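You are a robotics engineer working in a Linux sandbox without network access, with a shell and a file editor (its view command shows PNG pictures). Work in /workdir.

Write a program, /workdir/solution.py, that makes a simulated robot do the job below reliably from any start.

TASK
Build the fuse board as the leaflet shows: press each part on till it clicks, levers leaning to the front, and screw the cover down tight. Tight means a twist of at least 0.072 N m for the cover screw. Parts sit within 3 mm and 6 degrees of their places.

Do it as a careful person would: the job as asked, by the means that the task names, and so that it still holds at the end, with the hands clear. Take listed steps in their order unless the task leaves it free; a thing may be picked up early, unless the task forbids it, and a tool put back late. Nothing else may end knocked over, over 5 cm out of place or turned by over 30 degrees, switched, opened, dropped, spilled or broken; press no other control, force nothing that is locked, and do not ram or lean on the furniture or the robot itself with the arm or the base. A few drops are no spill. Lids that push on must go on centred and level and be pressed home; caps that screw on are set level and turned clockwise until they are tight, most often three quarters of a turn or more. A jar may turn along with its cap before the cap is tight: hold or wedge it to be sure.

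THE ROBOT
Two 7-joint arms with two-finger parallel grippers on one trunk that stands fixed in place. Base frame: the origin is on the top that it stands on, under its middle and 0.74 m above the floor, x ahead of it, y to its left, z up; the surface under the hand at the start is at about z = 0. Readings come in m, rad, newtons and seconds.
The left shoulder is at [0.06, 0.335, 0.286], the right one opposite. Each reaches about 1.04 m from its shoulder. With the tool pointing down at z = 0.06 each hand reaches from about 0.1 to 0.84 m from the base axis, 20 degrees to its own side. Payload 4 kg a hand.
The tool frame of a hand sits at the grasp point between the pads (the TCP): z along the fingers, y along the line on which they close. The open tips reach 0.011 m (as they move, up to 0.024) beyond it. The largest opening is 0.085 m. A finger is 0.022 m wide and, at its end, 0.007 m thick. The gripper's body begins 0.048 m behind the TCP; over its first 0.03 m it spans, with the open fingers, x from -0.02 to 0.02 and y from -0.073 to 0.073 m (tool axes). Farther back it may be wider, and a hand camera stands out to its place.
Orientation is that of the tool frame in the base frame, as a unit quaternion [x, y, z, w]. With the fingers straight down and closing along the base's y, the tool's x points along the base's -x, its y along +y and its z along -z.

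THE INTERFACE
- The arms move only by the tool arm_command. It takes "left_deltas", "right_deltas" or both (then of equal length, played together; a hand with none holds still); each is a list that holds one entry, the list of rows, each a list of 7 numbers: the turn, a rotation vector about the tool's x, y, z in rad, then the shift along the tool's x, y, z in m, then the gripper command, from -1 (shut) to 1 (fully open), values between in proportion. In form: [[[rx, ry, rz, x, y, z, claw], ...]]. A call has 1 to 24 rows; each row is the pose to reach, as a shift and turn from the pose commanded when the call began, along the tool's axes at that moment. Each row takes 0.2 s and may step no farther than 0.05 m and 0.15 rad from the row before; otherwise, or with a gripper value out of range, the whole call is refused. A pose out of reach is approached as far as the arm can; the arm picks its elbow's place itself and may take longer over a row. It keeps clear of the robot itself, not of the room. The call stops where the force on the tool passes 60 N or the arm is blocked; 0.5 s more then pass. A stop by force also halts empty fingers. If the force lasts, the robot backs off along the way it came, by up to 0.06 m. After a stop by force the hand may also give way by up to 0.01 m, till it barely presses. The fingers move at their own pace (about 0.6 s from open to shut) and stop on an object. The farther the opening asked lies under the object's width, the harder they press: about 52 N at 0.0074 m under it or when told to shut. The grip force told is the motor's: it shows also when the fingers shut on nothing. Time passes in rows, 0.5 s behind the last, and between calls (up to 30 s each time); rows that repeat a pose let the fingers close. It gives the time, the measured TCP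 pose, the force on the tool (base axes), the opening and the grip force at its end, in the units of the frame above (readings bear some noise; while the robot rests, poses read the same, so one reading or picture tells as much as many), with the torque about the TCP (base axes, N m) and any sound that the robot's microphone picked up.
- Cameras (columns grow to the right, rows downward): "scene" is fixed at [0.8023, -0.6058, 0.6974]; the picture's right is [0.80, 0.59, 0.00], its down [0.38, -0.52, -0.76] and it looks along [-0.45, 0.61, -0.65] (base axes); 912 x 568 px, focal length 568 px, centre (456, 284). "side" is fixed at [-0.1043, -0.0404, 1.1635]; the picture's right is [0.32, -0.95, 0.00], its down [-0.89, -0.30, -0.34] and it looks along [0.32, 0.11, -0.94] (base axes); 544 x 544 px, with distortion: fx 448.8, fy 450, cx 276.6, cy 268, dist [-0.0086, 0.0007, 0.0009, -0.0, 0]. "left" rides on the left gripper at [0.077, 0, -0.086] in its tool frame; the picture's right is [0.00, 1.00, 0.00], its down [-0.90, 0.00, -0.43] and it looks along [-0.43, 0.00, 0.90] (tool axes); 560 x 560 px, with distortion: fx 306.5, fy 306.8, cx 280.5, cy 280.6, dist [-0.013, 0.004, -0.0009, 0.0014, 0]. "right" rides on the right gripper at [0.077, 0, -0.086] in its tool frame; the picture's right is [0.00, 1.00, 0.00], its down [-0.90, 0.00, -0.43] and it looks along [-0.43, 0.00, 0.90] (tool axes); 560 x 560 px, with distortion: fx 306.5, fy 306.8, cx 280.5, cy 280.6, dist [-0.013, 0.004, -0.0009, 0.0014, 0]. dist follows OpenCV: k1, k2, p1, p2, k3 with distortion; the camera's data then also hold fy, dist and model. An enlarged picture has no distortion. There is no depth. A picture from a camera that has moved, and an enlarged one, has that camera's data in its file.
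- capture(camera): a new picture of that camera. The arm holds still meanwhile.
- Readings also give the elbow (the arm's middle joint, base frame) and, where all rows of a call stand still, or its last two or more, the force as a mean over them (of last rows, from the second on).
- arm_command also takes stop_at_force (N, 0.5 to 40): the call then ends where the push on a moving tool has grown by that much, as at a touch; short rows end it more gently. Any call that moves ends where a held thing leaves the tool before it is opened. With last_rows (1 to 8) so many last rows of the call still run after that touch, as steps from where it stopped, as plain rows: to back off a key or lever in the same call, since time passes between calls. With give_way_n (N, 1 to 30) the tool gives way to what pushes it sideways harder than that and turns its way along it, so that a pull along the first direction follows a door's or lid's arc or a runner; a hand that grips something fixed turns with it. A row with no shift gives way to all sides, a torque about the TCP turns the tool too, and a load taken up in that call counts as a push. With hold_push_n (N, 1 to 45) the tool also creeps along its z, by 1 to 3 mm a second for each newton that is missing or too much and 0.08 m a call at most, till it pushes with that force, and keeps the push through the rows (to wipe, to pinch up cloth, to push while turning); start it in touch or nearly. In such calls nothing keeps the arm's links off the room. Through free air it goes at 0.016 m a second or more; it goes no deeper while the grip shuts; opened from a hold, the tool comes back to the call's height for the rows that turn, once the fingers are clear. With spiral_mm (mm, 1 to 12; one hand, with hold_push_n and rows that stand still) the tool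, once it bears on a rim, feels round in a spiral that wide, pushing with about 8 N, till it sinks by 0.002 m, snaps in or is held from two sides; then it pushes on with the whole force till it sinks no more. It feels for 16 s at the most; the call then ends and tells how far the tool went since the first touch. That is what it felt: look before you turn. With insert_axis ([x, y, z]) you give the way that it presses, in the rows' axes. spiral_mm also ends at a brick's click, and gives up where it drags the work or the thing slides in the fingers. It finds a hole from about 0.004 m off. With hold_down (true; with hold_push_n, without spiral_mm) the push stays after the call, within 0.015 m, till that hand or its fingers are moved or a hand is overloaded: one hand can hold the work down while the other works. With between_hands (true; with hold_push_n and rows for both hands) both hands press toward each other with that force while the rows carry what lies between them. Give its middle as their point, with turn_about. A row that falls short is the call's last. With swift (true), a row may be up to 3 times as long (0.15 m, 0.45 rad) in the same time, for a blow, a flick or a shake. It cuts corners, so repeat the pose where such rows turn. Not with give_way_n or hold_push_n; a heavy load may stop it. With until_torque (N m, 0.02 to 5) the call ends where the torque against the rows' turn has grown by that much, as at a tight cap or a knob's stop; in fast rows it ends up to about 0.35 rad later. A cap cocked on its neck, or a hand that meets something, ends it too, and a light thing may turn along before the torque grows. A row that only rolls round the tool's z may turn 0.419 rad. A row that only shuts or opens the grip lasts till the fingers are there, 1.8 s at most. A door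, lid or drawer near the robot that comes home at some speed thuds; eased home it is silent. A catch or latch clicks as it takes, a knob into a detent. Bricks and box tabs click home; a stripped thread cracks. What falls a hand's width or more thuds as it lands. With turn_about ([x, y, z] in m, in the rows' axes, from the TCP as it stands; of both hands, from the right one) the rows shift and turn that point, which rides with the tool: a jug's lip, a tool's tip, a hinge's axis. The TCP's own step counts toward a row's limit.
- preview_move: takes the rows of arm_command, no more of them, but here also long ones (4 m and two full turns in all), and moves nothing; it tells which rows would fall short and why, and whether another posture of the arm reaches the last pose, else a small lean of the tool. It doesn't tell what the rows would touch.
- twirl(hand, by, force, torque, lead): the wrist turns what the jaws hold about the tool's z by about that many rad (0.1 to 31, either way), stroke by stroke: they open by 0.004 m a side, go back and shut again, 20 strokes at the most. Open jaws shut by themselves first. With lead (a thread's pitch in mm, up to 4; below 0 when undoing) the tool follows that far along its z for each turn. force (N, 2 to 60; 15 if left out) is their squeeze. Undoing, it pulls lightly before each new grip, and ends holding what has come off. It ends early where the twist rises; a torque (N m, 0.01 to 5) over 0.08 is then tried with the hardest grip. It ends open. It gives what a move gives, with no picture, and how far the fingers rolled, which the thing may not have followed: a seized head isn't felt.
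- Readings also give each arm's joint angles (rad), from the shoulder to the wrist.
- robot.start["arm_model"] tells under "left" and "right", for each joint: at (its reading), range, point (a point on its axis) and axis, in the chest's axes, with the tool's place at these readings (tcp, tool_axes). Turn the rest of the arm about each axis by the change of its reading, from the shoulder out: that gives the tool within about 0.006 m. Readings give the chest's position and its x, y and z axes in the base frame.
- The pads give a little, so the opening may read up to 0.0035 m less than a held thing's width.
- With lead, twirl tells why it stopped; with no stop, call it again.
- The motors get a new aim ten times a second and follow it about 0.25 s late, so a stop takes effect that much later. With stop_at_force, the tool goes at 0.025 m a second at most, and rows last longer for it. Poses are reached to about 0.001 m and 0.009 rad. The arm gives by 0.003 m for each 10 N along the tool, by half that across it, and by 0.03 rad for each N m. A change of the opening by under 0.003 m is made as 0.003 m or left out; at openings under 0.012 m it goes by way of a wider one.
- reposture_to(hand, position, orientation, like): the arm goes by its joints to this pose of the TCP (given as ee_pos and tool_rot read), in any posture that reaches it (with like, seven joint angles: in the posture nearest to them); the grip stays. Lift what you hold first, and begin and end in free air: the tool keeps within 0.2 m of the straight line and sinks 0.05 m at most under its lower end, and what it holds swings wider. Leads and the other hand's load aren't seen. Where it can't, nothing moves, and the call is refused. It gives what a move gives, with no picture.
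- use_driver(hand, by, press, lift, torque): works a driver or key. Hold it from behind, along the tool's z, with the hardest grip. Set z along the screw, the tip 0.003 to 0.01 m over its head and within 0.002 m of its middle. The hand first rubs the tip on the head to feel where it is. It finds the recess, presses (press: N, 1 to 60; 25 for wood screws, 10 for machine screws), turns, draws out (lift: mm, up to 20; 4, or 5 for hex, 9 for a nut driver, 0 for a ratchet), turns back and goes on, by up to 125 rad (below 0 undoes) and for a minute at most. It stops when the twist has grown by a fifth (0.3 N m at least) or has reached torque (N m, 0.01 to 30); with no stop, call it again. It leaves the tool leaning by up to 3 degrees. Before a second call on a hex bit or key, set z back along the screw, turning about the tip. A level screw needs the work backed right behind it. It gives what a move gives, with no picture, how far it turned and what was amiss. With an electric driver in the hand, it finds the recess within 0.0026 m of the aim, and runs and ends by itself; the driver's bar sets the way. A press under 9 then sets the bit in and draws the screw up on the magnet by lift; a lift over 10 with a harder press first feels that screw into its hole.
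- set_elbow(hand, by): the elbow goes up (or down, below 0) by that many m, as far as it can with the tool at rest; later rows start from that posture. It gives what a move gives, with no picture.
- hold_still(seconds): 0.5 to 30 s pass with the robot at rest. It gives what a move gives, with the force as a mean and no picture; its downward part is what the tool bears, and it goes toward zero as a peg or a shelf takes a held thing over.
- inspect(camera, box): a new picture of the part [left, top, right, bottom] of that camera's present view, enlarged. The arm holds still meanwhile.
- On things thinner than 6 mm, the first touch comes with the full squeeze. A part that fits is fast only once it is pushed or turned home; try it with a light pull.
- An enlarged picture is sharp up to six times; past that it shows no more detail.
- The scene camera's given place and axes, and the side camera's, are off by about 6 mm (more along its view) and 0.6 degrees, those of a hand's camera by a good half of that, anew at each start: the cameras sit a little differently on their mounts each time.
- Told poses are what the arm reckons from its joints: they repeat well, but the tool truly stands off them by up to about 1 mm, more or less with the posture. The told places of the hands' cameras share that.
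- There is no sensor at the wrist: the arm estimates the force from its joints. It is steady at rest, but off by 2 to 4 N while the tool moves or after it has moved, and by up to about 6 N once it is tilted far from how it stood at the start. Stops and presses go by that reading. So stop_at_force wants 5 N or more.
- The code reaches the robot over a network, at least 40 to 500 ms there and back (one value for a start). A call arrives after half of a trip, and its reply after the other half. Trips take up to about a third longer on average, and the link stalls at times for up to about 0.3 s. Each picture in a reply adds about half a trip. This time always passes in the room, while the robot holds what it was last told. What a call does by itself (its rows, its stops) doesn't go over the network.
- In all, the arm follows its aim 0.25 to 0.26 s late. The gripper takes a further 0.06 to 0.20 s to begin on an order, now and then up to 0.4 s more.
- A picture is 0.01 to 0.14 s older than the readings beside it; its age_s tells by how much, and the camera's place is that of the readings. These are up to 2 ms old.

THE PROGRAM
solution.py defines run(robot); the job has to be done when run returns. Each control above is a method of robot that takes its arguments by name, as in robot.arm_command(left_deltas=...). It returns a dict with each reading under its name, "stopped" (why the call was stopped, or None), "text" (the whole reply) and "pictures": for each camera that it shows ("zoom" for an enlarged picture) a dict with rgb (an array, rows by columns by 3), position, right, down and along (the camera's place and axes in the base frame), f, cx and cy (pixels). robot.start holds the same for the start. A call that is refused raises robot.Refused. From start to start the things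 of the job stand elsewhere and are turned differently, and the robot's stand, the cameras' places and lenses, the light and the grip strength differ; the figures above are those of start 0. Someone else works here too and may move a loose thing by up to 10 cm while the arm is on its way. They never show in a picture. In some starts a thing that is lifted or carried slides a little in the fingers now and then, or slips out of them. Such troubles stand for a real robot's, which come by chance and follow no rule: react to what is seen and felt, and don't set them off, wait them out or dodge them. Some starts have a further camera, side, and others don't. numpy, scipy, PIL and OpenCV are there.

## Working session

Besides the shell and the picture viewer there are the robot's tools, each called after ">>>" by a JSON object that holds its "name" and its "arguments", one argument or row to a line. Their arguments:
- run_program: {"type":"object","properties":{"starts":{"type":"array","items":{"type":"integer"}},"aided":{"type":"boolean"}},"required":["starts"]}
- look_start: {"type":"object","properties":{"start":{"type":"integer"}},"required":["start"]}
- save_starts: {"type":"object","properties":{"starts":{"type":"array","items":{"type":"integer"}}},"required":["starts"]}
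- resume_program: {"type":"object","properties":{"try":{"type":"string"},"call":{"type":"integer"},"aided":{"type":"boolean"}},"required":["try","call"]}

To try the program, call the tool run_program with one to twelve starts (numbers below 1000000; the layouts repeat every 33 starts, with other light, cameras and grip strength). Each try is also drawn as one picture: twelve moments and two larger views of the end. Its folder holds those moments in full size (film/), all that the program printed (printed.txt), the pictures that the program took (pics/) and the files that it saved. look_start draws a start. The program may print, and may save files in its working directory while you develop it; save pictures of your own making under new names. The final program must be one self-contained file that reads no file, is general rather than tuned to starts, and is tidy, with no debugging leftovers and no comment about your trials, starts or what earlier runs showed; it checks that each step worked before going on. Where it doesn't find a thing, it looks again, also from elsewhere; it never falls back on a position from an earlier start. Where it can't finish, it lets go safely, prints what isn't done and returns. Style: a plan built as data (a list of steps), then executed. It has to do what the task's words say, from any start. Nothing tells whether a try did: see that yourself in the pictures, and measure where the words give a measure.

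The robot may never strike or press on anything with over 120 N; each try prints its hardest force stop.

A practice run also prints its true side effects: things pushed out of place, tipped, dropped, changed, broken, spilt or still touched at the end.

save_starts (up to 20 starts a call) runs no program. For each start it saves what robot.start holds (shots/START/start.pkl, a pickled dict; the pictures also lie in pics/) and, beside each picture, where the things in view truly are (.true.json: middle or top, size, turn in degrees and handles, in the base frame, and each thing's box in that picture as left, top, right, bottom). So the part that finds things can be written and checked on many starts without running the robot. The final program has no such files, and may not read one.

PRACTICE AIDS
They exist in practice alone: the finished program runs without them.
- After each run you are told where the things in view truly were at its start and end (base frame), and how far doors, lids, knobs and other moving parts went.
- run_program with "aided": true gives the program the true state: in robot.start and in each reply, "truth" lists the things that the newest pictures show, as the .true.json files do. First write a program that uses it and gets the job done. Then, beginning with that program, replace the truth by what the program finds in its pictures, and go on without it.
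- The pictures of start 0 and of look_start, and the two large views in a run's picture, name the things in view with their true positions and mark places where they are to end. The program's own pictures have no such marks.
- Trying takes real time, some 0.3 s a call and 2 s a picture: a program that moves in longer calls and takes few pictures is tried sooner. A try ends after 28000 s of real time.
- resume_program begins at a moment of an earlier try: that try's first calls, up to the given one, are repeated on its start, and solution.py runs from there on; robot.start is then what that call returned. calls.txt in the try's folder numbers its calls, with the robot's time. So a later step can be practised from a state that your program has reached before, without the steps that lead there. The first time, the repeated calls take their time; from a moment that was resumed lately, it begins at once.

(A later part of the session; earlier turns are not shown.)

```bash
cd /workdir && cat src/g_planner.py
```

```text
# ---------------------------------------------------------------- planning

HOVER = 0.06                        # how far above a grip the hand arrives and leaves
STANDOFF = 0.075                    # the same, along the tool, where two hands meet
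SNUG, ROOMY = 1.0 * MM, 18 * MM
SETBACK = 1.0                       # what it costs to go again where things went wrong
DETOUR = 2.5                        # what it costs to change the grip on the way
SLACK = 7                           # mm by which the fingers open to let go in a tight place
MEETING_ROOM = np.array([[0.28, -0.2, 0.16], [0.5, 0.2, 0.36]])


@dataclass
class Berth:
    """Where a thing is to go."""
    poses: list                     # any of these will do
    way: np.ndarray                 # the offsets from it by which the thing comes, from the top down
    lean: float                     # how far the tool may lean there
    roll: float = 0.0               # how far the thing has to be turned there; one that isn't turned is let go

    def path(self, at, grip):
        """The tool's poses as it brings the thing to one of the berth's."""
        rolled = [at @ turn(-Z * angle) @ grip.pose for angle in np.arange(0.25, self.roll + 0.25, 0.25)]
        return np.array([*through([pose(offset) @ at @ grip.pose for offset in (*self.way, np.zeros(3))]), *rolled])


@dataclass
class Meeting:
    pose: np.ndarray                # of the thing, in the air
    grip: Grip                      # of the hand that takes it


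def through(corners, step=0.012):
    return np.concatenate([corners[:1], *(line(A, B, step) for A, B in itertools.pairwise(corners))])


def from_above(tool):
    """Whether the fingers point down enough, and shut level enough, to work on the bench."""
    return tool[2, 2] < -0.4 and abs(tool[2, 1]) < 0.4


def resting_grip(thing, grip):
    """Whether a thing in a grip can be set down in one of the ways in which it usually lies."""
    return any(from_above(rest @ grip.pose) for rest in thing.rests)


def descent(tool):
    return through([raised(tool, HOVER), tool])


def advance(tool):
    return through([tool @ shift(z=-STANDOFF), tool])


def sweep(chain, knots):
    """The tool's poses, half a row apart, as the joints go evenly from knot to knot and pause at each."""
    poses, shares = [], np.linspace(0, 1, 60)
    for a, b in itertools.pairwise(knots):
        dense = chain.tool(a + shares[:, None] * (b - a))
        shifts = np.linalg.norm(np.diff(dense[:, :3, 3], axis=0), axis=1) / ROW_SHIFT
        turns = np.linalg.norm(np.diff(dense[:, :3, :3], axis=0), axis=(1, 2)) / math.sqrt(2) / ROW_TURN
        progress = np.cumsum([0, *np.maximum(shifts, turns) + 1e-9])
        even = np.interp(np.linspace(0, progress[-1], 2 * math.ceil(progress[-1]) + 1)[1:], progress, shares)
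        poses += list(chain.tool(a + np.append(even, [1, 1])[:, None] * (b - a)))
    return np.array(poses)


def straight(corners):
    """The same along straight lines."""
    poses = []
    for A, B in itertools.pairwise(corners):
        count = 2 * len(line(A, B, ROW_SHIFT, ROW_TURN))
        poses += [between(A, B, min(1, (i + 1) / count)) for i in range(count + 2)]
    return np.array(poses)


class Planner:
    """Knows what stands where, and finds grips, places and routes that touch nothing."""

    def __init__(self, arms, box, things, fixtures):
        self.arms, self.box, self.things, self.fixtures = arms, box, things, fixtures
        self.floor = 0.0            # the hands stay above it
        self.bench = None           # the sides of an area that is known to be bench
        self.random = np.random.default_rng(0)

    def other(self, arm):
        return self.arms[1 - self.arms.index(arm)]

    def bodies(self, *without):
        return self.fixtures + [(thing.bulk or thing.shape, thing.pose) for thing in self.things
                                if thing.pose is not None and thing not in without and not (thing.nest and thing.nest[0] in without)]

    def room(self, shape, poses, bodies, limit):
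        return np.minimum(shape.clearance(poses, bodies, limit), shape.lowest(poses) - self.floor)

    @staticmethod
    def links_clear(arm, postures, bodies, room):
        """Whether the links keep clear of the bodies, and the hand and wrist of their own arm."""
        foot, (upper, frames), fore, wrist = arm.links(postures)
        gaps = [shape.clearance(at, bodies, room) for shape, at in ((upper, frames), fore, wrist)] + [wrist[0].lowest(wrist[1])]
        for shape, at in (wrist, (gripper_shape(60), arm.chain.tool(postures))):
            gaps += [shape.clearance(at, [foot], room), shape.clearance(np.linalg.inv(frames) @ at, [(upper, np.eye(4))], room)]
        return np.min(gaps) >= room

    def stance(self, arm, path, bodies, easy=False):
        """Postures in which the arm can go along a short path, or None. Easy ones are well away from the joints' ends."""
        postures, costs = (values[0] for values in arm.chain.postures(path[:1]))
        for k in np.argsort(costs)[:1 if easy else 5]:
            if np.isfinite(costs[k]) and (along := arm.chain.follow(arm.chain.settle(postures[k], path[0]), path)) is not None:
                if arm.chain.room(along).min() > 0.3 * easy and self.links_clear(arm, along[[0, -1]], bodies, 20 * MM):
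                    return along
        return None

    def reaches(self, arm, path, *without, busy=(), easy=False):
        """Whether an arm can go along a short path, with the other one parked or where it is busy."""
        other = self.other(arm)
        busy = busy or other.links(other.parked, PADDING)
        return gripper_shape(60).clearance(path[[0, -1]], busy, ROOMY).min() > 10 * MM \
            and self.stance(arm, path, self.bodies(*without) + busy, easy) is not None

    @staticmethod
    def ranked(arm, tools, costs):
        """The reachable ones of many tool poses as (cost, index), the easiest first."""
        if not len(tools):
            return []
        costs = costs + arm.chain.postures(tools)[1].min(1) + 2.5 * (1 + tools[:, 2, 2])
        for T, cost in arm.shunned:
            costs[(np.abs(tools - T)[:, :2, 3].max(1) < 0.03) & (np.abs(tools - T)[:, :3, :3].max((1, 2)) < 0.3)] += cost
        return [(costs[k], k) for k in np.argsort(costs) if np.isfinite(costs[k])]

    # ------------------------------------------------------------ taking and setting down

    def fits(self, arm, thing, at, grip):
        """What it costs, for want of room or of strength, to take or leave a thing at a pose; infinite where it can't be done."""
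        tool, bodies = at @ grip.pose, self.bodies(thing)
        wide, shut, path = gripper_shape(grip.ready), gripper_shape(grip.width), descent(tool)
        if min(shut.lowest(tool), wide.lowest(tool), wide.clearance(path, [(thing.shape, at)], 2 * SNUG).min()) < SNUG:
            return math.inf
        room = min(wide.clearance(path, bodies, ROOMY).min(), shut.clearance(tool[None], bodies, ROOMY).min())
        if room < 2.5 * SNUG or not self.reaches(arm, path, thing):
            return math.inf
        return 0.6 * (1 - room / ROOMY) ** 2 + arm.chain.burden(tool, thing.mass)

    def everyway(self, thing):
        """All (arm, grip, cost) that there are for a thing."""
        return [(arm, grip, grip.cost) for arm in self.arms for grip in thing.grips]

    def holds(self, thing, at, choices):
        """Those of the (arm, grip, cost) that can take a thing at a pose, about the best first."""
        queue = []
        for arm in self.arms:
            own = [(grip, cost) for who, grip, cost in choices if who is arm and from_above(at @ grip.pose)]
            tools = at @ np.array([grip.pose for grip, _ in own]).reshape(-1, 4, 4)
            queue += [(cost, id(arm), k, False, arm, own[k][0]) for cost, k in self.ranked(arm, tools, [cost for _, cost in own])]
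        while queue:
            queue.sort()
            cost, *order, checked, arm, grip = queue.pop(0)
            if checked:
                yield arm, grip, cost
            elif np.isfinite(extra := self.fits(arm, thing, at, grip)):
                queue.append((cost + extra, *order, True, arm, grip))

    def docking(self, arm, thing, grip, berth):
        """The cost of bringing a thing in a grip to its berth, and the pose it then has; None where it can't be done."""
        targets = np.array([T for T in berth.poses if (T @ grip.pose)[2, 2] < -math.cos(berth.lean)]).reshape(-1, 4, 4)
        bodies = self.bodies(thing)
        for cost, k in self.ranked(arm, targets @ grip.pose, 0.0):
            tool, path = targets[k] @ grip.pose, berth.path(targets[k], grip)
            if self.room(gripper_shape(grip.width), path, bodies, SNUG).min() < SNUG:
                continue
            if not berth.roll and self.room(gripper_shape(grip.width + SLACK), descent(tool), bodies, SNUG).min() < SNUG:
                continue
            if self.reaches(arm, path, thing, easy=berth.roll > 0):
                return cost + 5 * (1 + tool[2, 2]), targets[k]
        return None

    def finishers(self, thing, berth):
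        """All (arm, grip, cost) with which a thing can go to its berth."""
        return [(arm, grip, grip.cost + found[0]) for arm in self.arms for grip in thing.grips
                if (found := self.docking(arm, thing, grip, berth))]

    def spots(self, thing, rest):
        """Free poses on the bench, as an array."""
        near = self.bodies(thing) + [arm.links(arm.q)[0] for arm in self.arms]
        places = grid(*(np.arange(low, high, 0.035) for low, high in BENCH.T), [0])
        places = places[(places[:, :2] @ self.bench[:, :2].T + self.bench[:, 2]).max(1) < 0]
        places = places[np.min([shape.distance(apply(inv(T), places + 0.01 * Z)) for shape, T in near], axis=0) > 0.04]
        poses = np.array([pose(place) @ spun @ rest for place in places for spun in ROUND[::2]]).reshape(-1, 4, 4)
        corners = grid(*zip(thing.shape.low, thing.shape.high)) @ poses[:, :2, :3].transpose(0, 2, 1) + poses[:, None, :2, 3]
        return poses[(corners @ self.bench[:, :2].T + self.bench[:, 2]).max((1, 2)) < 0]

    def stopover(self, arm, thing, grip, takers, away_from=None):
        """A free pose on the bench at which an arm can leave a thing for one of the takers; or None."""
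        poses, costs, bodies = [], [], self.bodies(thing)
        for rest in thing.rests:
            able = sorted((t for t in takers if from_above(rest @ t[1].pose)), key=lambda t: t[2] + 2.5 * (rest @ t[1].pose)[2, 2])
            if able and from_above(rest @ grip.pose):
                poses += list(spots := self.spots(thing, rest))
                costs += list(np.min([who.chain.postures(spots @ theirs.pose)[1].min(1) + cost for taker in self.arms
                                      for who, theirs, cost in [t for t in able if t[0] is taker][:2]], axis=0))
        poses = np.array(poses).reshape(-1, 4, 4)
        costs = np.add(costs, 1.5 * np.linalg.norm(poses[:, :2, 3] - thing.pose[:2, 3], axis=1))
        if away_from is not None:
            costs[np.linalg.norm(poses[:, :3, 3] - away_from, axis=1) < thing.shape.radius + 0.17] = math.inf
        free = (poses[k] for _, k in self.ranked(arm, poses @ grip.pose, costs) if thing.shape.clearance(poses[k:k + 1], bodies, 0.025)[0] >= 0.025)
        return next((at for at in itertools.islice(free, 150)
                     if self.fits(arm, thing, at, grip) < 0.1 and next(self.holds(thing, at, takers), None)), None)

    def clearings(self, arm):
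        """Poses of the tool, just above the bench, with room all round for what it holds; first the place that it came from."""
        thing, hand, bodies = arm.load, gripper_shape(FULL_OPENING), self.bodies(arm.load)
        tips = gripper_shape(arm.grip.width)
        places = self.spots(thing, UPRIGHT)
        if thing.seen:
            origin = apply(thing.seen.pose, thing.shape.middle) * (1, 1, 0)
            if np.linalg.norm(thing.middle[:2] - origin[:2]) < 0.03:
                yield raised(arm.pose, 3 * MM - tips.lowest(arm.pose))
            places = np.concatenate([places, pose(origin) @ np.array([turn(Z * yaw_of(thing.seen.pose)) @ spun for spun in ROUND[::6]])])
        tools = raised(places @ turn(X * math.pi), tips.high[2] + 3 * MM)
        ranks = self.ranked(arm, tools, 3 * np.linalg.norm(tools[:, :2, 3] - arm.pose[:2, 3], axis=1))
        for margin, (_, k) in itertools.product((0.04, 0.008), ranks):
            load = tools[k] @ inv(arm.grip.pose)
            load = raised(load, -thing.shape.lowest(load))
            if min(2 * hand.clearance(tools[k:k + 1], bodies, margin)[0], thing.shape.clearance(load[None], bodies, margin)[0]) >= margin:
                if self.reaches(arm, descent(tools[k]), thing):
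                    yield tools[k]

    def passers(self, thing, finishers):
        """All (arm, grip, cost) with which a thing can be set down for one of the finishers; failing those, handed to one."""
        rests = [rest for rest in thing.rests if any(from_above(rest @ grip.pose) for _, grip, _ in finishers)]
        return [hold for hold in self.everyway(thing) if any(from_above(rest @ hold[1].pose) for rest in rests)] \
            or [(arm, grip, cost) for arm, grip, cost in self.everyway(thing)
                if any(who is not arm and self.compatible(grip, theirs, 4 * SNUG) for who, theirs, _ in finishers)]

    @staticmethod
    def compatible(one, two, room):
        """Whether each of two hands can come to its grip on a thing, and leave it, while the other one holds."""
        return all(gripper_shape(moving.ready).clearance(advance(moving.pose), [(gripper_shape(still.width), still.pose)], room).min() >= room
                   for moving, still in ((one, two), (two, one)))

    def meeting(self, giver, thing, grip, takers):
        """How the other arm can take a thing over in the air in one of the takers' grips; or None."""
        taker, hand = self.other(giver), gripper_shape(grip.ready)
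        options = [(theirs, cost) for who, theirs, cost in sorted(takers, key=lambda t: t[2])
                   if who is taker and self.compatible(grip, theirs, 4 * SNUG)][:4]
        if not options:
            return None
        count, bodies = 1500, self.bodies(thing)
        poses = np.tile(np.eye(4), (count, 1, 1))
        poses[:, :3, :3], poses[:, :3, 3] = Rotation.random(count, self.random).as_matrix(), self.random.uniform(*MEETING_ROOM, (count, 3))
        poses = poses @ pose(-thing.shape.middle)
        poses = poses[(poses @ grip.pose)[:, 2, 2] < -0.1]
        costs = giver.chain.postures(poses @ grip.pose)[1].min(1) + 2.5 * (poses @ grip.pose)[:, 2, 2] + 3 * poses[:, 2, 3]
        costs += self.box.shape.beyond(apply(inv(self.box.pose), poses[:, :3, 3] * (1, 1, 0))) < 0.04
        ranks = sorted((cost, k, i) for i, (theirs, own) in enumerate(options)
                       for cost, k in self.ranked(taker, poses @ theirs.pose, costs + own))
        for _, k, i in ranks[:60]:
            theirs = options[i][0]
            leaving, coming = advance(poses[k] @ grip.pose)[::-1], advance(poses[k] @ theirs.pose)
            if min(self.room(shape, at, bodies, 0.04).min() for shape, at in
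                   ((hand, leaving), (gripper_shape(theirs.ready), coming), (thing.shape, poses[k:k + 1]))) < 0.04:
                continue
            if (along := self.stance(giver, leaving, bodies + [(gripper_shape(theirs.width), coming[-1])])) is not None:
                if self.stance(taker, coming, bodies + giver.links(along[0], PADDING) + [(hand, leaving[0])]) is not None:
                    return Meeting(poses[k], theirs)
        return None

    def first_holds(self, thing, finishers):
        """Arms and grips to take a thing with, the best first: those that can finish, or pass it on to one that can."""
        direct = list(itertools.islice(self.holds(thing, thing.pose, finishers), 4))
        every = (self.holds(thing, thing.pose, [(arm, grip, grip.cost + DETOUR) for grip in thing.grips]) for arm in self.arms)
        hopeless = []
        for arm, grip, cost in heapq.merge(*(itertools.islice(holds, 6) for holds in every), key=lambda hold: hold[2]):
            while direct and direct[0][2] < cost + DETOUR / 2:
                yield direct.pop(0)[:2]
            if self.meeting(arm, thing, grip, finishers) or self.stopover(arm, thing, grip, finishers) is not None:
                yield arm, grip
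            else:
                hopeless.append((arm, grip))
        yield from [hold[:2] for hold in direct] + hopeless

    def blocker(self, thing):
        """A loose part that keeps the hands from a thing, or None."""
        near = [other for other in self.things if other.loose and other.part and other is not thing and other.pose is not None]
        for other in sorted(near, key=lambda other: np.linalg.norm(other.middle - thing.middle) - other.shape.radius)[:4]:
            without = Planner(self.arms, self.box, [kept for kept in self.things if kept is not other], self.fixtures)
            if next(without.holds(thing, thing.pose, self.everyway(thing)), None):
                return other
        return None

    # ------------------------------------------------------------ routes

    def route(self, arm, goal, then=()):
        """Rows that take the tool to goal in a posture from which it can go on along then; or None."""
        chain, hand = arm.chain, gripper_shape(round(max(arm.opening, arm.claw)))
        moving = [(hand, np.eye(4))] + ([(arm.load.shape, inv(arm.grip.pose))] if arm.load else [])
        bodies = self.bodies(arm.load) + self.other(arm).bodies(PADDING)
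        postures, costs = (values[0] for values in chain.postures(goal[None]))
        ends = (chain.settle(postures[k], goal) for k in np.argsort(costs + 0.04 * ((postures - arm.q) ** 2).sum(1)) if np.isfinite(costs[k]))
        ends = list(itertools.islice((end for end in ends if chain.follow(end, np.array([goal, *then])) is not None), 3))

        def above(T, level):
            """The pose, if any, straight above T at which all that moves is as high as level."""
            short = level - min(shape.lowest(T @ at) for shape, at in moving)
            return [raised(T, short)] if short > 0.01 else []

        def lifted(q, level, aside=(0, 0)):
            for T in above(chain.tool(q), level):
                along = chain.follow(q, line(chain.tool(q), shift(*aside) @ T, 0.04))
                yield q - 0.3 * np.eye(7)[1] * chain.signs if along is None else along[-1]

        def candidates():
            for level in (0.0, 0.13, 0.2, 0.3, 0.44):
                yield straight([arm.pose, *above(arm.pose, level), *above(goal, level), goal])
                for end in ends:
                    yield sweep(chain, [arm.q, *lifted(arm.q, level), *lifted(end, level), end])
            for end in ends * 20:
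                first, last = (lifted(q, self.random.uniform(0.1, 0.35), self.random.normal(0, 0.06, 2)) for q in (arm.q, end))
                detour = [(arm.q + end + arm.parked) / 3 + self.random.normal(0, 0.4, 7)][:self.random.integers(2)]
                yield sweep(chain, [arm.q, *first, *detour, *last, end])

        def crowding(path):
            """A cost for passing close to things; infinite where it is too close."""
            rooms = np.min([self.room(shape, path @ at, bodies, ROOMY) for shape, at in moving], axis=0)
            wanted = np.minimum(*(min(room, 4 * MM) - 2 * MM + 0.2 * np.linalg.norm((path - T)[:, :3] * (0.05, 0.05, 0.05, 1), axis=(1, 2))
                                  for T, room in ((arm.pose, rooms[0]), (goal, max(rooms[-1], 0)))))
            return math.inf if np.any(rooms < np.minimum(wanted, wanted / 2).clip(max=6 * MM)) else 3 * (np.minimum(wanted, ROOMY) - rooms).max().clip(0) / ROOMY

        best, least = None, math.inf
        for tried, path in enumerate(candidates()):
            if least < costs.min() + 0.5 + 0.05 * tried:
                break
            cost = 0.003 * len(path) + crowding(path)
            if cost < least and (along := chain.follow(arm.q, np.array([*path, *then]))) is not None:
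                if (cost := cost + chain.strain(along[len(path) - 1])) < least and self.links_clear(arm, along[1::2], bodies, 8 * MM):
                    best, least = path[1::2], cost
        return best
```

```bash
cd /workdir && cat src/i_scout.py
```

```text
# ---------------------------------------------------------------- looking

BOARD_TOP = 465                     # mm: how high the board at the back of the bench may be
WIDE_VIEWS = [                      # arm, camera's place, what it looks at, heading in degrees
    (1, (0.35, -0.11, 0.572), (0.28, -0.1, 0), 15), (1, (0.47, -0.22, 0.59), (0.5, -0.22, 0), 10),
    (1, (0.37, -0.41, 0.572), (0.3, -0.38, 0), -15), (0, (0.36, 0.52, 0.572), (0.28, 0.53, 0), 25),
    (0, (0.46, 0.42, 0.59), (0.48, 0.42, 0), 10), (0, (0.35, 0.16, 0.572), (0.28, 0.15, 0), -20),
    (0, (0.55, 0.08, 0.6), (0.78, 0, 0), -20)]
FOUND = 0.33                        # the grade from which a sighting counts
TRUST = 0.08                        # by how much a new idea of a thing's pose has to beat the old one, or an odd way up a usual one
RAW_SPREAD = np.array([8 * MM, 8 * MM, 8 * MM, 0.02, 0.02, 0.04])       # the errors of a view before calibration
VIEW_SPREAD = np.array([1.5 * MM, 1.5 * MM, MM, 0.004, 0.004, 0.006])   # and after it
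GRIP_SPREAD = np.array([3 * MM, 0.8 * MM, 3 * MM, 0.012, 0.1, 0.012])
PLACE_SPREAD = np.array([2 * MM, 1.5 * MM, 2 * MM, 0.015, 0.03, 0.015])


class Scout:
    """Keeps the poses of the things up to date from the hands' pictures."""

    def __init__(self, planner, pilot):
        self.planner, self.pilot, self.box = planner, pilot, planner.box

    def look(self, arm, at=None, span=0.0):
        """A view from an arm's camera; enlarged to span around a point, if one is given."""
        robot = [body for each in self.planner.arms for body in each.bodies()] + [(shape, np.eye(4)) for shape in mast_shapes()]
        return View(arm.picture(at, span), arm.pose @ arm.camera, arm.mount, robot)

    def vacant(self, thing, at, *without):
        """Whether a thing at a pose would be clear of all else that is known."""
        others = [(shape.envelope, T) for shape, T in self.planner.bodies(thing, *without)]
        return thing.shape.clearance(at[None], others, SNUG)[0] > -3.5 * MM

    def note(self, thing, seen):
        thing.pose, thing.seen = seen.pose, seen
        for other in self.planner.things:
            if other.nest and other.nest[0] is thing:
                other.pose = seen.pose @ other.nest[1]

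    def find(self, things, areas, views, fallen=True):
        """Searches areas (view, middle, span) for things and gives each its best sighting that is vacant. Tells those found."""
        sightings, bodies = [], self.planner.bodies(*things)
        for view, middle, span in areas:
            plans = cache(partial(Plan, view, middle=middle, span=span, bodies=bodies))
            for thing in things:
                for way_up, template in enumerate(thing.templates[:None if fallen else len(thing.rests)]):
                    known = [(thing.pose, TRUST)] if thing.pose is not None and thing.template_at(thing.pose) is template else []
                    for guess, trust in known + [(guess, 0) for guess in plans(template.cell).search(template, 8 if thing.small else 3)]:
                        if self.vacant(thing, guess, *things) and not any(
                                other is thing and np.all(np.less(gap(guess, seen.pose), (2 * template.cell, 0.12))) for _, seen, other in sightings):
                            familiar = thing.pose is not None and np.linalg.norm(apply(guess, thing.shape.middle) - thing.middle) < 0.012
                            seen = examine(template, guess, views, bodies, 2 * template.cell, familiar)
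                            sightings.append((seen.grade + trust - TRUST * (way_up >= len(thing.rests)), seen, thing))
        missing = list(things)
        for _, seen, thing in sorted(sightings, key=lambda entry: -entry[0]):
            if thing in missing and seen.grade > FOUND and self.vacant(thing, seen.pose, *missing):
                self.note(thing, seen)
                missing.remove(thing)
        return [thing for thing in things if thing not in missing]

    def refine(self, thing, views):
        """Fits a thing that has been found more closely, and checks which way round it is."""
        bodies = self.planner.bodies(thing)
        seen = examine(thing.seen.template, thing.pose, views, bodies)
        if template := thing.template_at(turned := thing.reversed(seen.pose)):
            if (other := examine(template, turned, views, bodies)).grade > seen.grade + TRUST:
                seen = other
        if seen.grade > FOUND:
            self.note(thing, seen)
        return seen

    def sight(self, thing, view, spread, reaches, aside=(0,)):
        """A fixed thing as one view shows it, with all the errors of that view: the best of the fits that start so many mm aside."""
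        starts, bodies = [nudge(thing.pose, step) for step in steps(x=aside, y=aside)], self.planner.bodies(thing)
        return max((fit(thing.shape, start, [view], start, spread, reaches, bodies) for start in starts), key=lambda seen: seen.support)

    def calibrate(self, views):
        """Finds how the cameras truly sit on the hands, from (arm, view) of the box."""
        for reaches, aside in (((10, 6, 3, 2), (0, -8, 8)), ((3, 2, 1), (0, -3, 3)), ((2, 1), (0,))):
            fits = [(arm, view, self.sight(self.box, view, RAW_SPREAD, np.array(reaches) * MM, aside)) for arm, view in views
                    if view.shows(apply(self.box.pose, self.box.shape.vertices)).mean() > 0.6]
            sightings = [(arm.side, view.told, inv(view.pose) @ seen.pose, seen.doubt) for arm, view, seen in fits if seen.support > 0.45]
            self.box.pose = calibrate(self.box.pose, sightings, {arm.side: arm.mount for arm in self.planner.arms})

    def fence(self, floor, *solids):
        """Keeps the hands above a floor, and away from the mast and from solids in the frame of the box."""
        self.planner.floor = floor
        self.planner.fixtures = [(shape, np.eye(4)) for shape in mast_shapes()] + [(Shape([solid]), self.box.pose) for solid in solids]

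    def sweep(self):
        """Looks over the bench from high up, and finds the box. Gives (arm, view, what it looks at) for each picture."""
        arms, shots, boxes = self.planner.arms, [], []
        for arm in arms:
            arm.claw = FULL_OPENING
            arm.rise(max(BOARD_TOP * MM + 0.035 - arm.pose[2, 3], 0))
        self.fence(BOARD_TOP * MM - 0.01)
        for index, eye, target, heading in WIDE_VIEWS:
            if self.pilot.travel(arms[index], eye_pose(eye, target, heading * DEG)):
                shots.append((arms[index], view := self.look(arms[index]), np.array(target)))
                if self.find([self.box], [(view, np.array(target), 0.32)], [view]):
                    boxes.append(self.box.seen)
        if not boxes:
            raise Snag("the box isn't found")
        self.note(self.box, max(boxes, key=lambda seen: seen.grade * seen.shown))
        return shots

    def circle(self):
        """Looks at the box closely with each hand, from several sides. Gives (arm, view) for each picture."""
        shots = []
        for arm, angle in itertools.product(self.planner.arms, (-85, 85, 0)):
            bearing = math.atan2(*(self.box.middle - arm.chain.shoulder)[1::-1])
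            if self.pilot.overlook([arm], self.box.middle, 0.25, bearing + (angle + np.array([0, -15, 15])) * DEG):
                shots.append((arm, self.look(arm)))
        return shots

    def survey(self):
        """Calibrates the cameras on the box, finds all things, and fences off the board behind them and the wall at their side."""
        planner, shots = self.planner, self.sweep()
        self.fence(0.11, board := block("", both(1500), (420, 620), (0, BOARD_TOP)), block("", both(350), (190, 420), (0, 280)))
        self.calibrate(close := [shot[:2] for shot in shots] + self.circle())
        behind = apply(self.box.pose, (0, 0.32, 0.1))
        if arm := self.pilot.overlook(planner.arms, behind, 0.52):
            shots.append((arm, self.look(arm), behind))
        self.fence(0.3, board)
        views, areas = [view for _, view, *_ in close + shots[-1:]], [(view, target, 0.32) for _, view, target in shots]
        leaflet, *others = sorted((thing for thing in planner.things if thing is not self.box and thing.rests), key=lambda thing: -thing.shape.radius)
        if not self.find([leaflet], [(view, behind, 0.18) for view, *_ in areas[-4:]], views):
            self.search(leaflet, behind)
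        for group in (others[:1], others[1:]):
            self.find(group, areas, views, fallen=False)
        points = np.vstack([apply(thing.pose, (thing.bulk or thing.shape).vertices) for thing in planner.things if thing.pose is not None])
        planner.bench = ConvexHull([*points[:, :2], (0, 0)]).equations
        left = apply(inv(self.box.pose), points)[:, 0].min() / MM - 150
        self.fence(0.0, board, block("", (left - 300, left), both(1500), (0, 1500)))
        for thing in others:
            if thing.pose is None:
                self.search(thing)
            else:
                self.refine(thing, views)

    def confirm(self, arm, thing, view):
        """Whether a thing that has just been found holds good in a second picture: an enlarged one if it is small, else one from aslant."""
        middle, radius, views = thing.middle, thing.shape.radius, [view]
        if thing.small:
            views = [self.look(arm, middle, 0.04)]
        elif self.pilot.aim([arm], middle, 0.2 + 1.2 * radius, [(sight, abs(sight @ thing.pose[:3, 1])) for sight in sight_lines(35, 8)]):
            views.append(self.look(arm))
        thing.pose = None
        return bool(self.find([thing], [(each, middle, radius + 0.012) for each in views], views)) and thing.seen.grade > 1.3 * FOUND

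    def spy(self, thing, place):
        """Whether a lost thing is found around a place. The hands keep high enough to pass over it."""
        planner, floor = self.planner, self.planner.floor
        planner.floor, found = max(floor, 0.09), False
        with suppress(Snag):
            if arm := self.pilot.overlook([arm for arm in planner.arms if not arm.load], place, 0.28 + 1.2 * thing.shape.radius):
                self.review(view := self.look(arm), thing)
                found = self.find([thing], [(view, place, 0.22)], [view]) and self.confirm(arm, thing, view)
        planner.floor, thing.pose = floor, thing.pose if found else None
        return found

    def search(self, thing, start=None):
        """Looks for a thing from many places, first near to start or to where it was last."""
        if start is None:
            start = np.median([each.middle for each in ([thing] if thing.pose is not None else self.planner.things) if each.pose is not None], axis=0)
        nest, thing.pose, thing.nest = thing.nest, None, None
        places, bench = grid(*(np.arange(low, high, 0.2) for low, high in BENCH.T), [0.02]), self.planner.bench
        if bench is not None:
            places = places[(places[:, :2] @ bench[:, :2].T + bench[:, 2]).max(1) < 0.12]
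        if any(self.spy(thing, place) for place in [start * (1, 1, 0) + 0.02 * Z, *places[np.argsort(np.linalg.norm(places - start, axis=1))]]):
            return
        if not (nest and self.stands(thing, nest[0].pose @ nest[1])):
            raise Stuck(f"the {thing.name} can't be found")
        thing.nest = nest

    def stands(self, thing, at, arm=None):
        """Whether a small thing is seen to stand at a pose: by an arm from where that is, or else from other sides."""
        idle = [each for each in self.planner.arms if not each.load]
        others = (self.pilot.overlook(idle, apply(at, thing.shape.middle), 0.22, headings) for headings in ALL_ROUND.reshape(3, -1))
        thing.pose = at
        for error, support in (self.centre(arm, thing.shape, at) for arm in itertools.chain([arm], others) if arm):
            if support > 0.45 and np.linalg.norm(error[:3, 3]) < 4 * MM:
                return True
        thing.pose = None
        return False

    def review(self, view, *without):
        """Checks the loose things that a view shows, and follows those that have been moved."""
        for thing in self.planner.things:
            if thing.loose and thing.pose is not None and thing.seen and thing not in without and view.shows(thing.middle[None])[0]:
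                here = examine(thing.seen.template, thing.pose, [view], self.planner.bodies(thing))
                if here.shown > 0.7 and here.grade < 0.7 * FOUND:
                    before = thing.seen
                    if self.find([thing], [(view, thing.middle, 0.13)], [view]) and thing.seen.grade < 1.5 * FOUND:
                        self.note(thing, before)

    def respot(self, arm, thing):
        """Looks anew at a thing on the bench, or at one that stands on another. Tells whether it is in the picture."""
        view = self.look(arm)
        self.review(view, thing)
        if thing.seen:
            found = bool(self.find([thing], [(view, thing.middle, 0.12)], [view]))
            return found and (self.confirm(arm, thing, view) if thing.small else self.refine(thing, [view]).shown > 0.4)
        if thing.nest:
            self.refine(thing.nest[0], [view])
            view = self.look(arm, thing.middle, 0.04)
        seen = self.sight(thing, view, VIEW_SPREAD * (1, 1, 0, 0, 0, 0), (2 * MM, MM, MM / 2))
        thing.pose = seen.pose
        return seen.support > 0.35

    def centre(self, arm, shape, at):
        """Finds a small round thing at a known height. Gives its shift from a pose, and how well the view bears that out."""
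        view = self.look(arm, apply(at, shape.middle), 0.03)
        seen = best_fit(shape, at, [view], pose(at[:3, 3]), np.array([1.5, 1.5, 0, 0, 0, 0]) * MM, steps(x=(-2, 0, 2), y=(-2, 0, 2)), ())
        return seen.pose @ inv(at), seen.support

    def sense_load(self, arm, view):
        """Finds how a held thing sits between the pads. Tells how well the view bears that out."""
        thing = arm.load
        settle = partial(best_fit, thing.shape, thing.pose, [view], arm.pads, GRIP_SPREAD, bodies=self.planner.bodies(thing))
        seen = settle(steps())
        for enough, slides, pitches in ((0.76, (-5, 0, 5), (0,)), (0.58, range(-14, 15, 7), range(-24, 25, 12))):
            if seen.support < enough and (slid := settle(steps(x=slides, z=slides, pitch=pitches))).support > seen.support + 0.12:
                seen = slid
        turned = fit(thing.shape, thing.reversed(seen.pose), [view], arm.pads, GRIP_SPREAD / 3, (1.5 * MM, MM), self.planner.bodies(thing))
        if seen.support + 0.06 < turned.support > 0.66:
            seen = turned
        arm.hold(thing, replace(arm.grip, pose=inv(seen.pose) @ arm.pose))
        return seen.support

    def anchor(self, view, thing):
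        """Shifts a view so that a fixed thing shows where it is known to be. Gives the shift; None if too little of it shows."""
        seen = self.sight(thing, view, VIEW_SPREAD, (4 * MM, 2 * MM, MM, MM / 2))
        if seen.support < 0.4 or np.linalg.det(seen.doubt) > np.prod(VIEW_SPREAD ** 2) / 500:
            return None
        view.told = (error := thing.pose @ inv(seen.pose)) @ view.told
        return error

    def gauge(self, holder, views, anchor):
        """Fits a held thing as views show it against a fixed one. The first view is the holder's."""
        thing, errors = holder.load, [self.anchor(view, anchor) for view in views]
        own = np.eye(4) if errors[0] is None else errors[0]
        seen = best_fit(thing.shape, own @ thing.pose, [view for view, error in zip(views, errors) if error is not None], own @ holder.pads,
                        PLACE_SPREAD, [*steps(x=(0, -3, 3)), *steps(z=(-3, 3))], self.planner.bodies(thing))
        if own is errors[0]:
            holder.hold(thing, replace(holder.grip, pose=inv(seen.pose) @ own @ holder.pose))
        return seen
```

```bash
cd /workdir && cat src/j_hands.py src/h_pilot.py
```

```text
# ---------------------------------------------------------------- taking, passing on and setting down

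TOUCH = 9                           # newtons by which the push grows when the hand meets something


class Hands:
    """Gets a thing into the grip that its berth calls for."""

    def __init__(self, planner, pilot, scout):
        self.planner, self.pilot, self.scout = planner, pilot, scout

    def holder(self, thing):
        return next((arm for arm in self.planner.arms if arm.load is thing), None)

    def arrive(self, arm, path, alone=True):
        """Brings the tool to the start of a short path that it has to follow next."""
        if not self.pilot.travel(arm, path[0], path, alone):
            raise Snag(f"no route for the {arm.side} arm")

    def see_load(self, arm):
        """Looks at what a hand holds. Gives the view, and whether the thing could be made out in it."""
        thing, before = arm.load, arm.load.middle
        if not arm.grips(arm.grip):
            raise Snag(f"the {thing.name} is no longer held as it was")
        view = self.scout.look(arm)
        support = 1 if thing.small else self.scout.sense_load(arm, view)
        return view, support > (0.45 if np.linalg.norm(thing.middle - before) < 6 * MM else 0.58)

    def check_load(self, arm):
        """The same in free air, where a thing that can't be made out is laid down to be taken anew. Gives the view."""
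        thing, (view, clear) = arm.load, self.see_load(arm)
        if not clear:
            arm.play([arm.pose] * 2)
            if arm.grips(arm.grip):
                self.lay_down(arm)
                self.scout.search(thing)
            raise Snag(f"the {thing.name} can't be made out in the hand")
        return view

    def approach(self, thing, holds):
        """Brings a hand over a thing for the first of the (arm, grip) that has a route, and gives that pair or None."""
        for arm, grip in itertools.islice(holds, 6):
            path, arm.claw = descent(thing.pose @ grip.pose), grip.ready
            if self.pilot.travel(arm, path[0], path):
                return arm, grip
        return None

    def pick(self, thing, arm, grip):
        """Takes the thing over which the hand hovers."""
        for _ in range(3):
            before = thing.pose
            if not self.scout.respot(arm, thing):
                self.scout.search(thing)
            distance, angle = gap(before, thing.pose)
            tool = thing.pose @ grip.pose
            if gap(arm.pose, raised(tool, HOVER))[0] > 0.02 or angle > 0.3 or self.planner.fits(arm, thing, thing.pose, grip) == math.inf:
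                raise Snag(f"the {thing.name} is not as it was")
            arm.go(raised(tool, HOVER))
            if distance < 5 * MM:
                break
        if arm.feel(tool, TOUCH) and arm.pose[2, 3] > tool[2, 3] + 2.5 * MM:
            arm.go(raised(tool, HOVER))
            raise Snag(f"the hand met something over the {thing.name}")
        arm.set_claw(0)
        if not arm.grips(grip):
            width = arm.opening
            arm.set_claw(max(grip.ready, width + SLACK))
            arm.go(raised(tool, HOVER))
            self.scout.search(thing)
            raise Snag(f"the fingers shut to {width:.0f} mm at the {thing.name}")
        place = thing.pose
        arm.hold(thing, grip)
        if stopped := arm.play(line(arm.pose, raised(arm.pose, HOVER), 0.012)):
            if arm.grips(grip):
                arm.feel(tool, TOUCH)
                self.let_go(arm, grip.ready, place)
            raise Snag(f"the {thing.name} wasn't lifted: {stopped}")
        thing.nest, thing.home = None, place if thing.home is None else thing.home
        self.check_load(arm)

    def let_go(self, arm, opening, at):
        """Leaves the held thing at a pose, and rises clear of it."""
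        thing = arm.load
        arm.hold(None, None)
        thing.pose = at
        arm.set_claw(opening)
        arm.rise(HOVER)

    def set_down(self, arm, at):
        """Sets the held thing on the bench."""
        thing = arm.load
        self.arrive(arm, descent(at @ arm.grip.pose))
        self.scout.review(self.check_load(arm), thing)
        tool = at @ arm.grip.pose
        if not self.scout.vacant(thing, at) or gripper_shape(arm.grip.width).lowest(tool) < 0:
            raise Snag(f"the {thing.name} can't be set down as planned")
        arm.go(raised(tool, HOVER))
        resting = arm.force
        if not arm.feel(raised(tool, 6 * MM), TOUCH):
            arm.feel(raised(tool, -3 * MM), 5, 1.2 * MM)
        if arm.pose[2, 3] > tool[2, 3] + 5 * MM:
            arm.go(raised(tool, HOVER))
            raise Snag(f"something is under the {thing.name}")
        arm.ease(resting)
        self.let_go(arm, arm.grip.ready, at)
        if not self.scout.respot(arm, thing):
            self.scout.search(thing)

    def sink(self, arm, tool):
        """Goes down toward a pose till what the hand holds touches something, and leaves it there."""
        resting = arm.force
        arm.feel(tool, 6)
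        arm.ease(resting)
        self.let_go(arm, FULL_OPENING, arm.load.pose)

    def lay_down(self, arm):
        """Lowers what a hand holds, however it sits there, till it touches a free part of the bench, and lets go."""
        thing = arm.load
        for tool in itertools.islice(self.planner.clearings(arm), 5):
            top = raised(tool, thing.shape.radius + HOVER)
            if np.allclose(tool[:2], arm.pose[:2]) or self.pilot.travel(arm, top, through([top, tool])):
                return self.sink(arm, tool)
        raise Stuck(f"there is no place to set the {thing.name} down")

    def hand_over(self, giver, meeting):
        thing, taker, grip = giver.load, self.planner.other(giver), meeting.grip
        self.arrive(giver, advance(meeting.pose @ giver.grip.pose)[::-1])
        taker.claw = grip.ready
        self.arrive(taker, advance(thing.pose @ grip.pose), alone=False)
        giver.play([giver.pose])
        self.check_load(giver)
        if not self.planner.compatible(giver.grip, grip, 2 * SNUG):
            raise Snag(f"the {thing.name} has slid too far to be handed over")
        frame, starts = pose(thing.middle, taker.pose[:3, :3]), steps(x=(-3.5, 0, 3.5), y=(-3, 0, 3))
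        tool = best_fit(thing.shape, thing.pose, [self.scout.look(taker)], frame, np.repeat([1.5 * MM, 0.01], 3), starts, ()).pose @ grip.pose
        taker.go(clear := tool @ shift(z=-STANDOFF))
        if not taker.feel(tool, TOUCH):
            taker.set_claw(0)
        if taker.claw or not taker.grips(grip):
            taker.set_claw(grip.ready)
            taker.go(clear)
            raise Snag(f"the {taker.side} hand didn't get hold of the {thing.name}")
        giver.set_claw(giver.grip.ready)
        giver.hold(None, None)
        taker.hold(thing, grip)
        giver.go(giver.pose @ shift(z=-STANDOFF), 0.015)

    def clear_away(self, blocker, thing):
        """Moves a part that is in the way to a free place well away from a thing."""
        holds = self.planner.holds(blocker, blocker.pose, self.planner.everyway(blocker))
        if not (hold := self.approach(blocker, (hold[:2] for hold in holds))):
            raise Stuck(f"the {blocker.name} is in the way and can't be reached")
        self.pick(blocker, *hold)
        self.put_aside(hold[0], thing.middle)

    def put_aside(self, arm, away_from=None):
        planner, thing = self.planner, arm.load
        everyway = planner.everyway(thing)
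        if not resting_grip(thing, arm.grip):
            if meeting := planner.meeting(arm, thing, arm.grip, [hold for hold in everyway if resting_grip(thing, hold[1])]):
                self.hand_over(arm, meeting)
                arm = planner.other(arm)
        if (at := planner.stopover(arm, thing, arm.grip, everyway, away_from)) is not None:
            return self.set_down(arm, at)
        self.lay_down(arm)
        self.scout.search(thing)

    def bring(self, thing, berth):
        """Ends with the thing held over its berth. Gives the arm, and the pose that the thing is to get."""
        planner = self.planner
        for arm in planner.arms:
            if arm.load not in (None, thing):
                self.put_aside(arm)
        finishers = planner.finishers(thing, berth)
        for _ in range(12):
            if not (arm := self.holder(thing)):
                if hold := self.approach(thing, planner.first_holds(thing, finishers)):
                    self.pick(thing, *hold)
                elif blocker := planner.blocker(thing):
                    self.clear_away(blocker, thing)
                else:
                    self.scout.search(thing)
                    raise Snag(f"no way to take the {thing.name} is found")
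            elif docking := planner.docking(arm, thing, arm.grip, berth):
                self.arrive(arm, berth.path(docking[1], arm.grip))
                self.check_load(arm)
                if planner.docking(arm, thing, arm.grip, replace(berth, poses=[docking[1]])):
                    return arm, docking[1]
            elif meeting := planner.meeting(arm, thing, arm.grip, finishers):
                self.hand_over(arm, meeting)
            elif (at := planner.stopover(arm, thing, arm.grip, finishers)) is not None \
                    or (at := planner.stopover(arm, thing, arm.grip, planner.passers(thing, finishers))) is not None:
                self.set_down(arm, at)
            else:
                self.put_aside(arm)
        raise Snag(f"the {thing.name} doesn't get into a good grip")

    def take_stock(self):
        """After a snag: notes where it came, and finds out whether what was held still is."""
        for arm in self.planner.arms:
            if arm.errand is not None:
                arm.shunned.append((arm.errand, SETBACK))
        for arm in self.planner.arms:
            arm.play([arm.pose] * 2)
            if (thing := arm.load) and not arm.grips(arm.grip):
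                if arm.opening > 3:
                    self.lay_down(arm)
                arm.hold(None, None)
                arm.set_claw(FULL_OPENING)
                self.scout.search(thing)
        for thing in self.planner.things:
            if thing.pose is None and self.planner.bench is not None:
                self.scout.search(thing)


# ---------------------------------------------------------------- moving about

ALL_ROUND = np.arange(12) * 30 * DEG
WATCH_DISTANCE = 0.28


def sight_lines(tilt, count):
    """Directions all round that are tilt degrees off the vertical."""
    return spin(Z, np.arange(count) * 2 * math.pi / count) @ spin(Y, tilt * DEG) @ -Z


def eye_pose(eye, target, heading):
    """The tool pose from which the hand's camera, on the side of heading, sees target well clear of the fingers."""
    ahead = unit(np.subtract(target, eye))
    side = unit(np.cross(ahead, (math.cos(heading), math.sin(heading), 0)))
    return pose(eye, np.column_stack([np.cross(side, ahead), side, ahead])) @ turn(Y * 8 * DEG) @ pose(-CAMERA)


class Pilot:
    """Takes the arms along planned routes, one at a time."""

    def __init__(self, planner):
        self.planner = planner
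        self.trails = {arm: [] for arm in planner.arms}

    def drive(self, arm, goal, then=()):
        """Tells whether there was a route."""
        if (rows := self.planner.route(arm, goal, then)) is None:
            return False
        if len(rows) > 6:
            self.trails[arm] = [*rows[-2::-1], arm.pose]
        arm.run(rows)
        return True

    def retrace(self, arm):
        """Backs out of a tight place by the way that the arm came."""
        trail, self.trails[arm] = self.trails[arm], []
        if trail and gap(arm.pose, trail[0])[0] < 0.05:
            arm.run([*line(arm.pose, trail[0], 0.02), *trail])

    def park(self, arm):
        """Takes an arm up and aside, and straightens out its joints if they have wound up."""
        goal = arm.chain.tool(arm.parked)
        if gap(arm.pose, goal)[0] > 0.02 and not self.drive(arm, goal):
            self.retrace(arm)
            if not self.drive(arm, goal):
                arm.rise(max(goal[2, 3] - 0.04 - arm.pose[2, 3], 0))
        if np.abs(arm.q - arm.parked).max() > 0.7 and arm.pose[2, 3] > goal[2, 3] - 0.1:
            arm.reposture(goal, arm.parked)

    def travel(self, arm, goal, then=(), alone=True):
        """Brings the tool to goal, the other arm out of the way first. Tells whether there was a route."""
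        arm.errand = goal
        if alone:
            self.park(self.planner.other(arm))
        if self.drive(arm, goal, then):
            return True
        self.park(arm)
        if not (arrived := self.drive(arm, goal, then)):
            arm.shunned.append((goal, math.inf))
        return arrived

    def aim(self, arms, target, distance, sights, headings=ALL_ROUND, busy=()):
        """Brings one of the arms' cameras to see target along the best of the (direction, cost). Gives that arm, or None."""
        planner, bodies = self.planner, self.planner.bodies() + list(busy)
        tools = np.array([eye_pose(target - distance * sight, target, heading) for sight, _ in sights for heading in headings])
        roomy = planner.room(gripper_shape(FULL_OPENING), tools, bodies, 0.03) >= 0.03
        tools, costs = tools[roomy], np.repeat([cost for _, cost in sights], len(headings))[roomy]
        ranks = sorted((cost, i, k) for i, arm in enumerate(arms) for cost, k in planner.ranked(arm, tools, costs))
        reachable = ((arms[i], tools[k]) for _, i, k in ranks[:150] if planner.reaches(arms[i], tools[k:k + 1], busy=busy))
        return next((arm for arm, tool in itertools.islice(reachable, 3) if self.travel(arm, tool, alone=not busy)), None)

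    def overlook(self, arms, target, distance, headings=ALL_ROUND):
        """The same, from above."""
        sights = [(-Z, 0.0)] + [(sight, tilt / 40) for tilt in (20, 40) for sight in sight_lines(tilt, 8)]
        return self.aim(arms, target, distance, sights, headings)

    def watch(self, worker, at, marks):
        """Brings the idle arm's camera to see points on the worker's load at a pose, from where the worker's own can't judge them."""
        tool, target = at @ worker.grip.pose, marks.mean(0)
        along = worker.chain.follow(worker.q, line(worker.pose, tool, 0.02))
        down = [(gripper_shape(worker.grip.width + SLACK), tool), *worker.links(worker.q if along is None else along[-1], PADDING)]
        own, bodies = unit(target - apply(tool, CAMERA)), self.planner.bodies(worker.load) + down
        sights = [(sight, 5 * (1 - in_sight(target - WATCH_DISTANCE * sight, marks, bodies).mean())
                   + 2 * (sight @ tool[:3, 0]) ** 2 + 2 * (sight @ own) ** 2) for tilt in (35, 50, 65) for sight in sight_lines(tilt, 16)]
        helper = self.planner.other(worker)
        helper.claw = FULL_OPENING
        return self.aim([helper], target, WATCH_DISTANCE, sights, busy=[*worker.bodies(PADDING), *down, (worker.load.shape, at)])
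```

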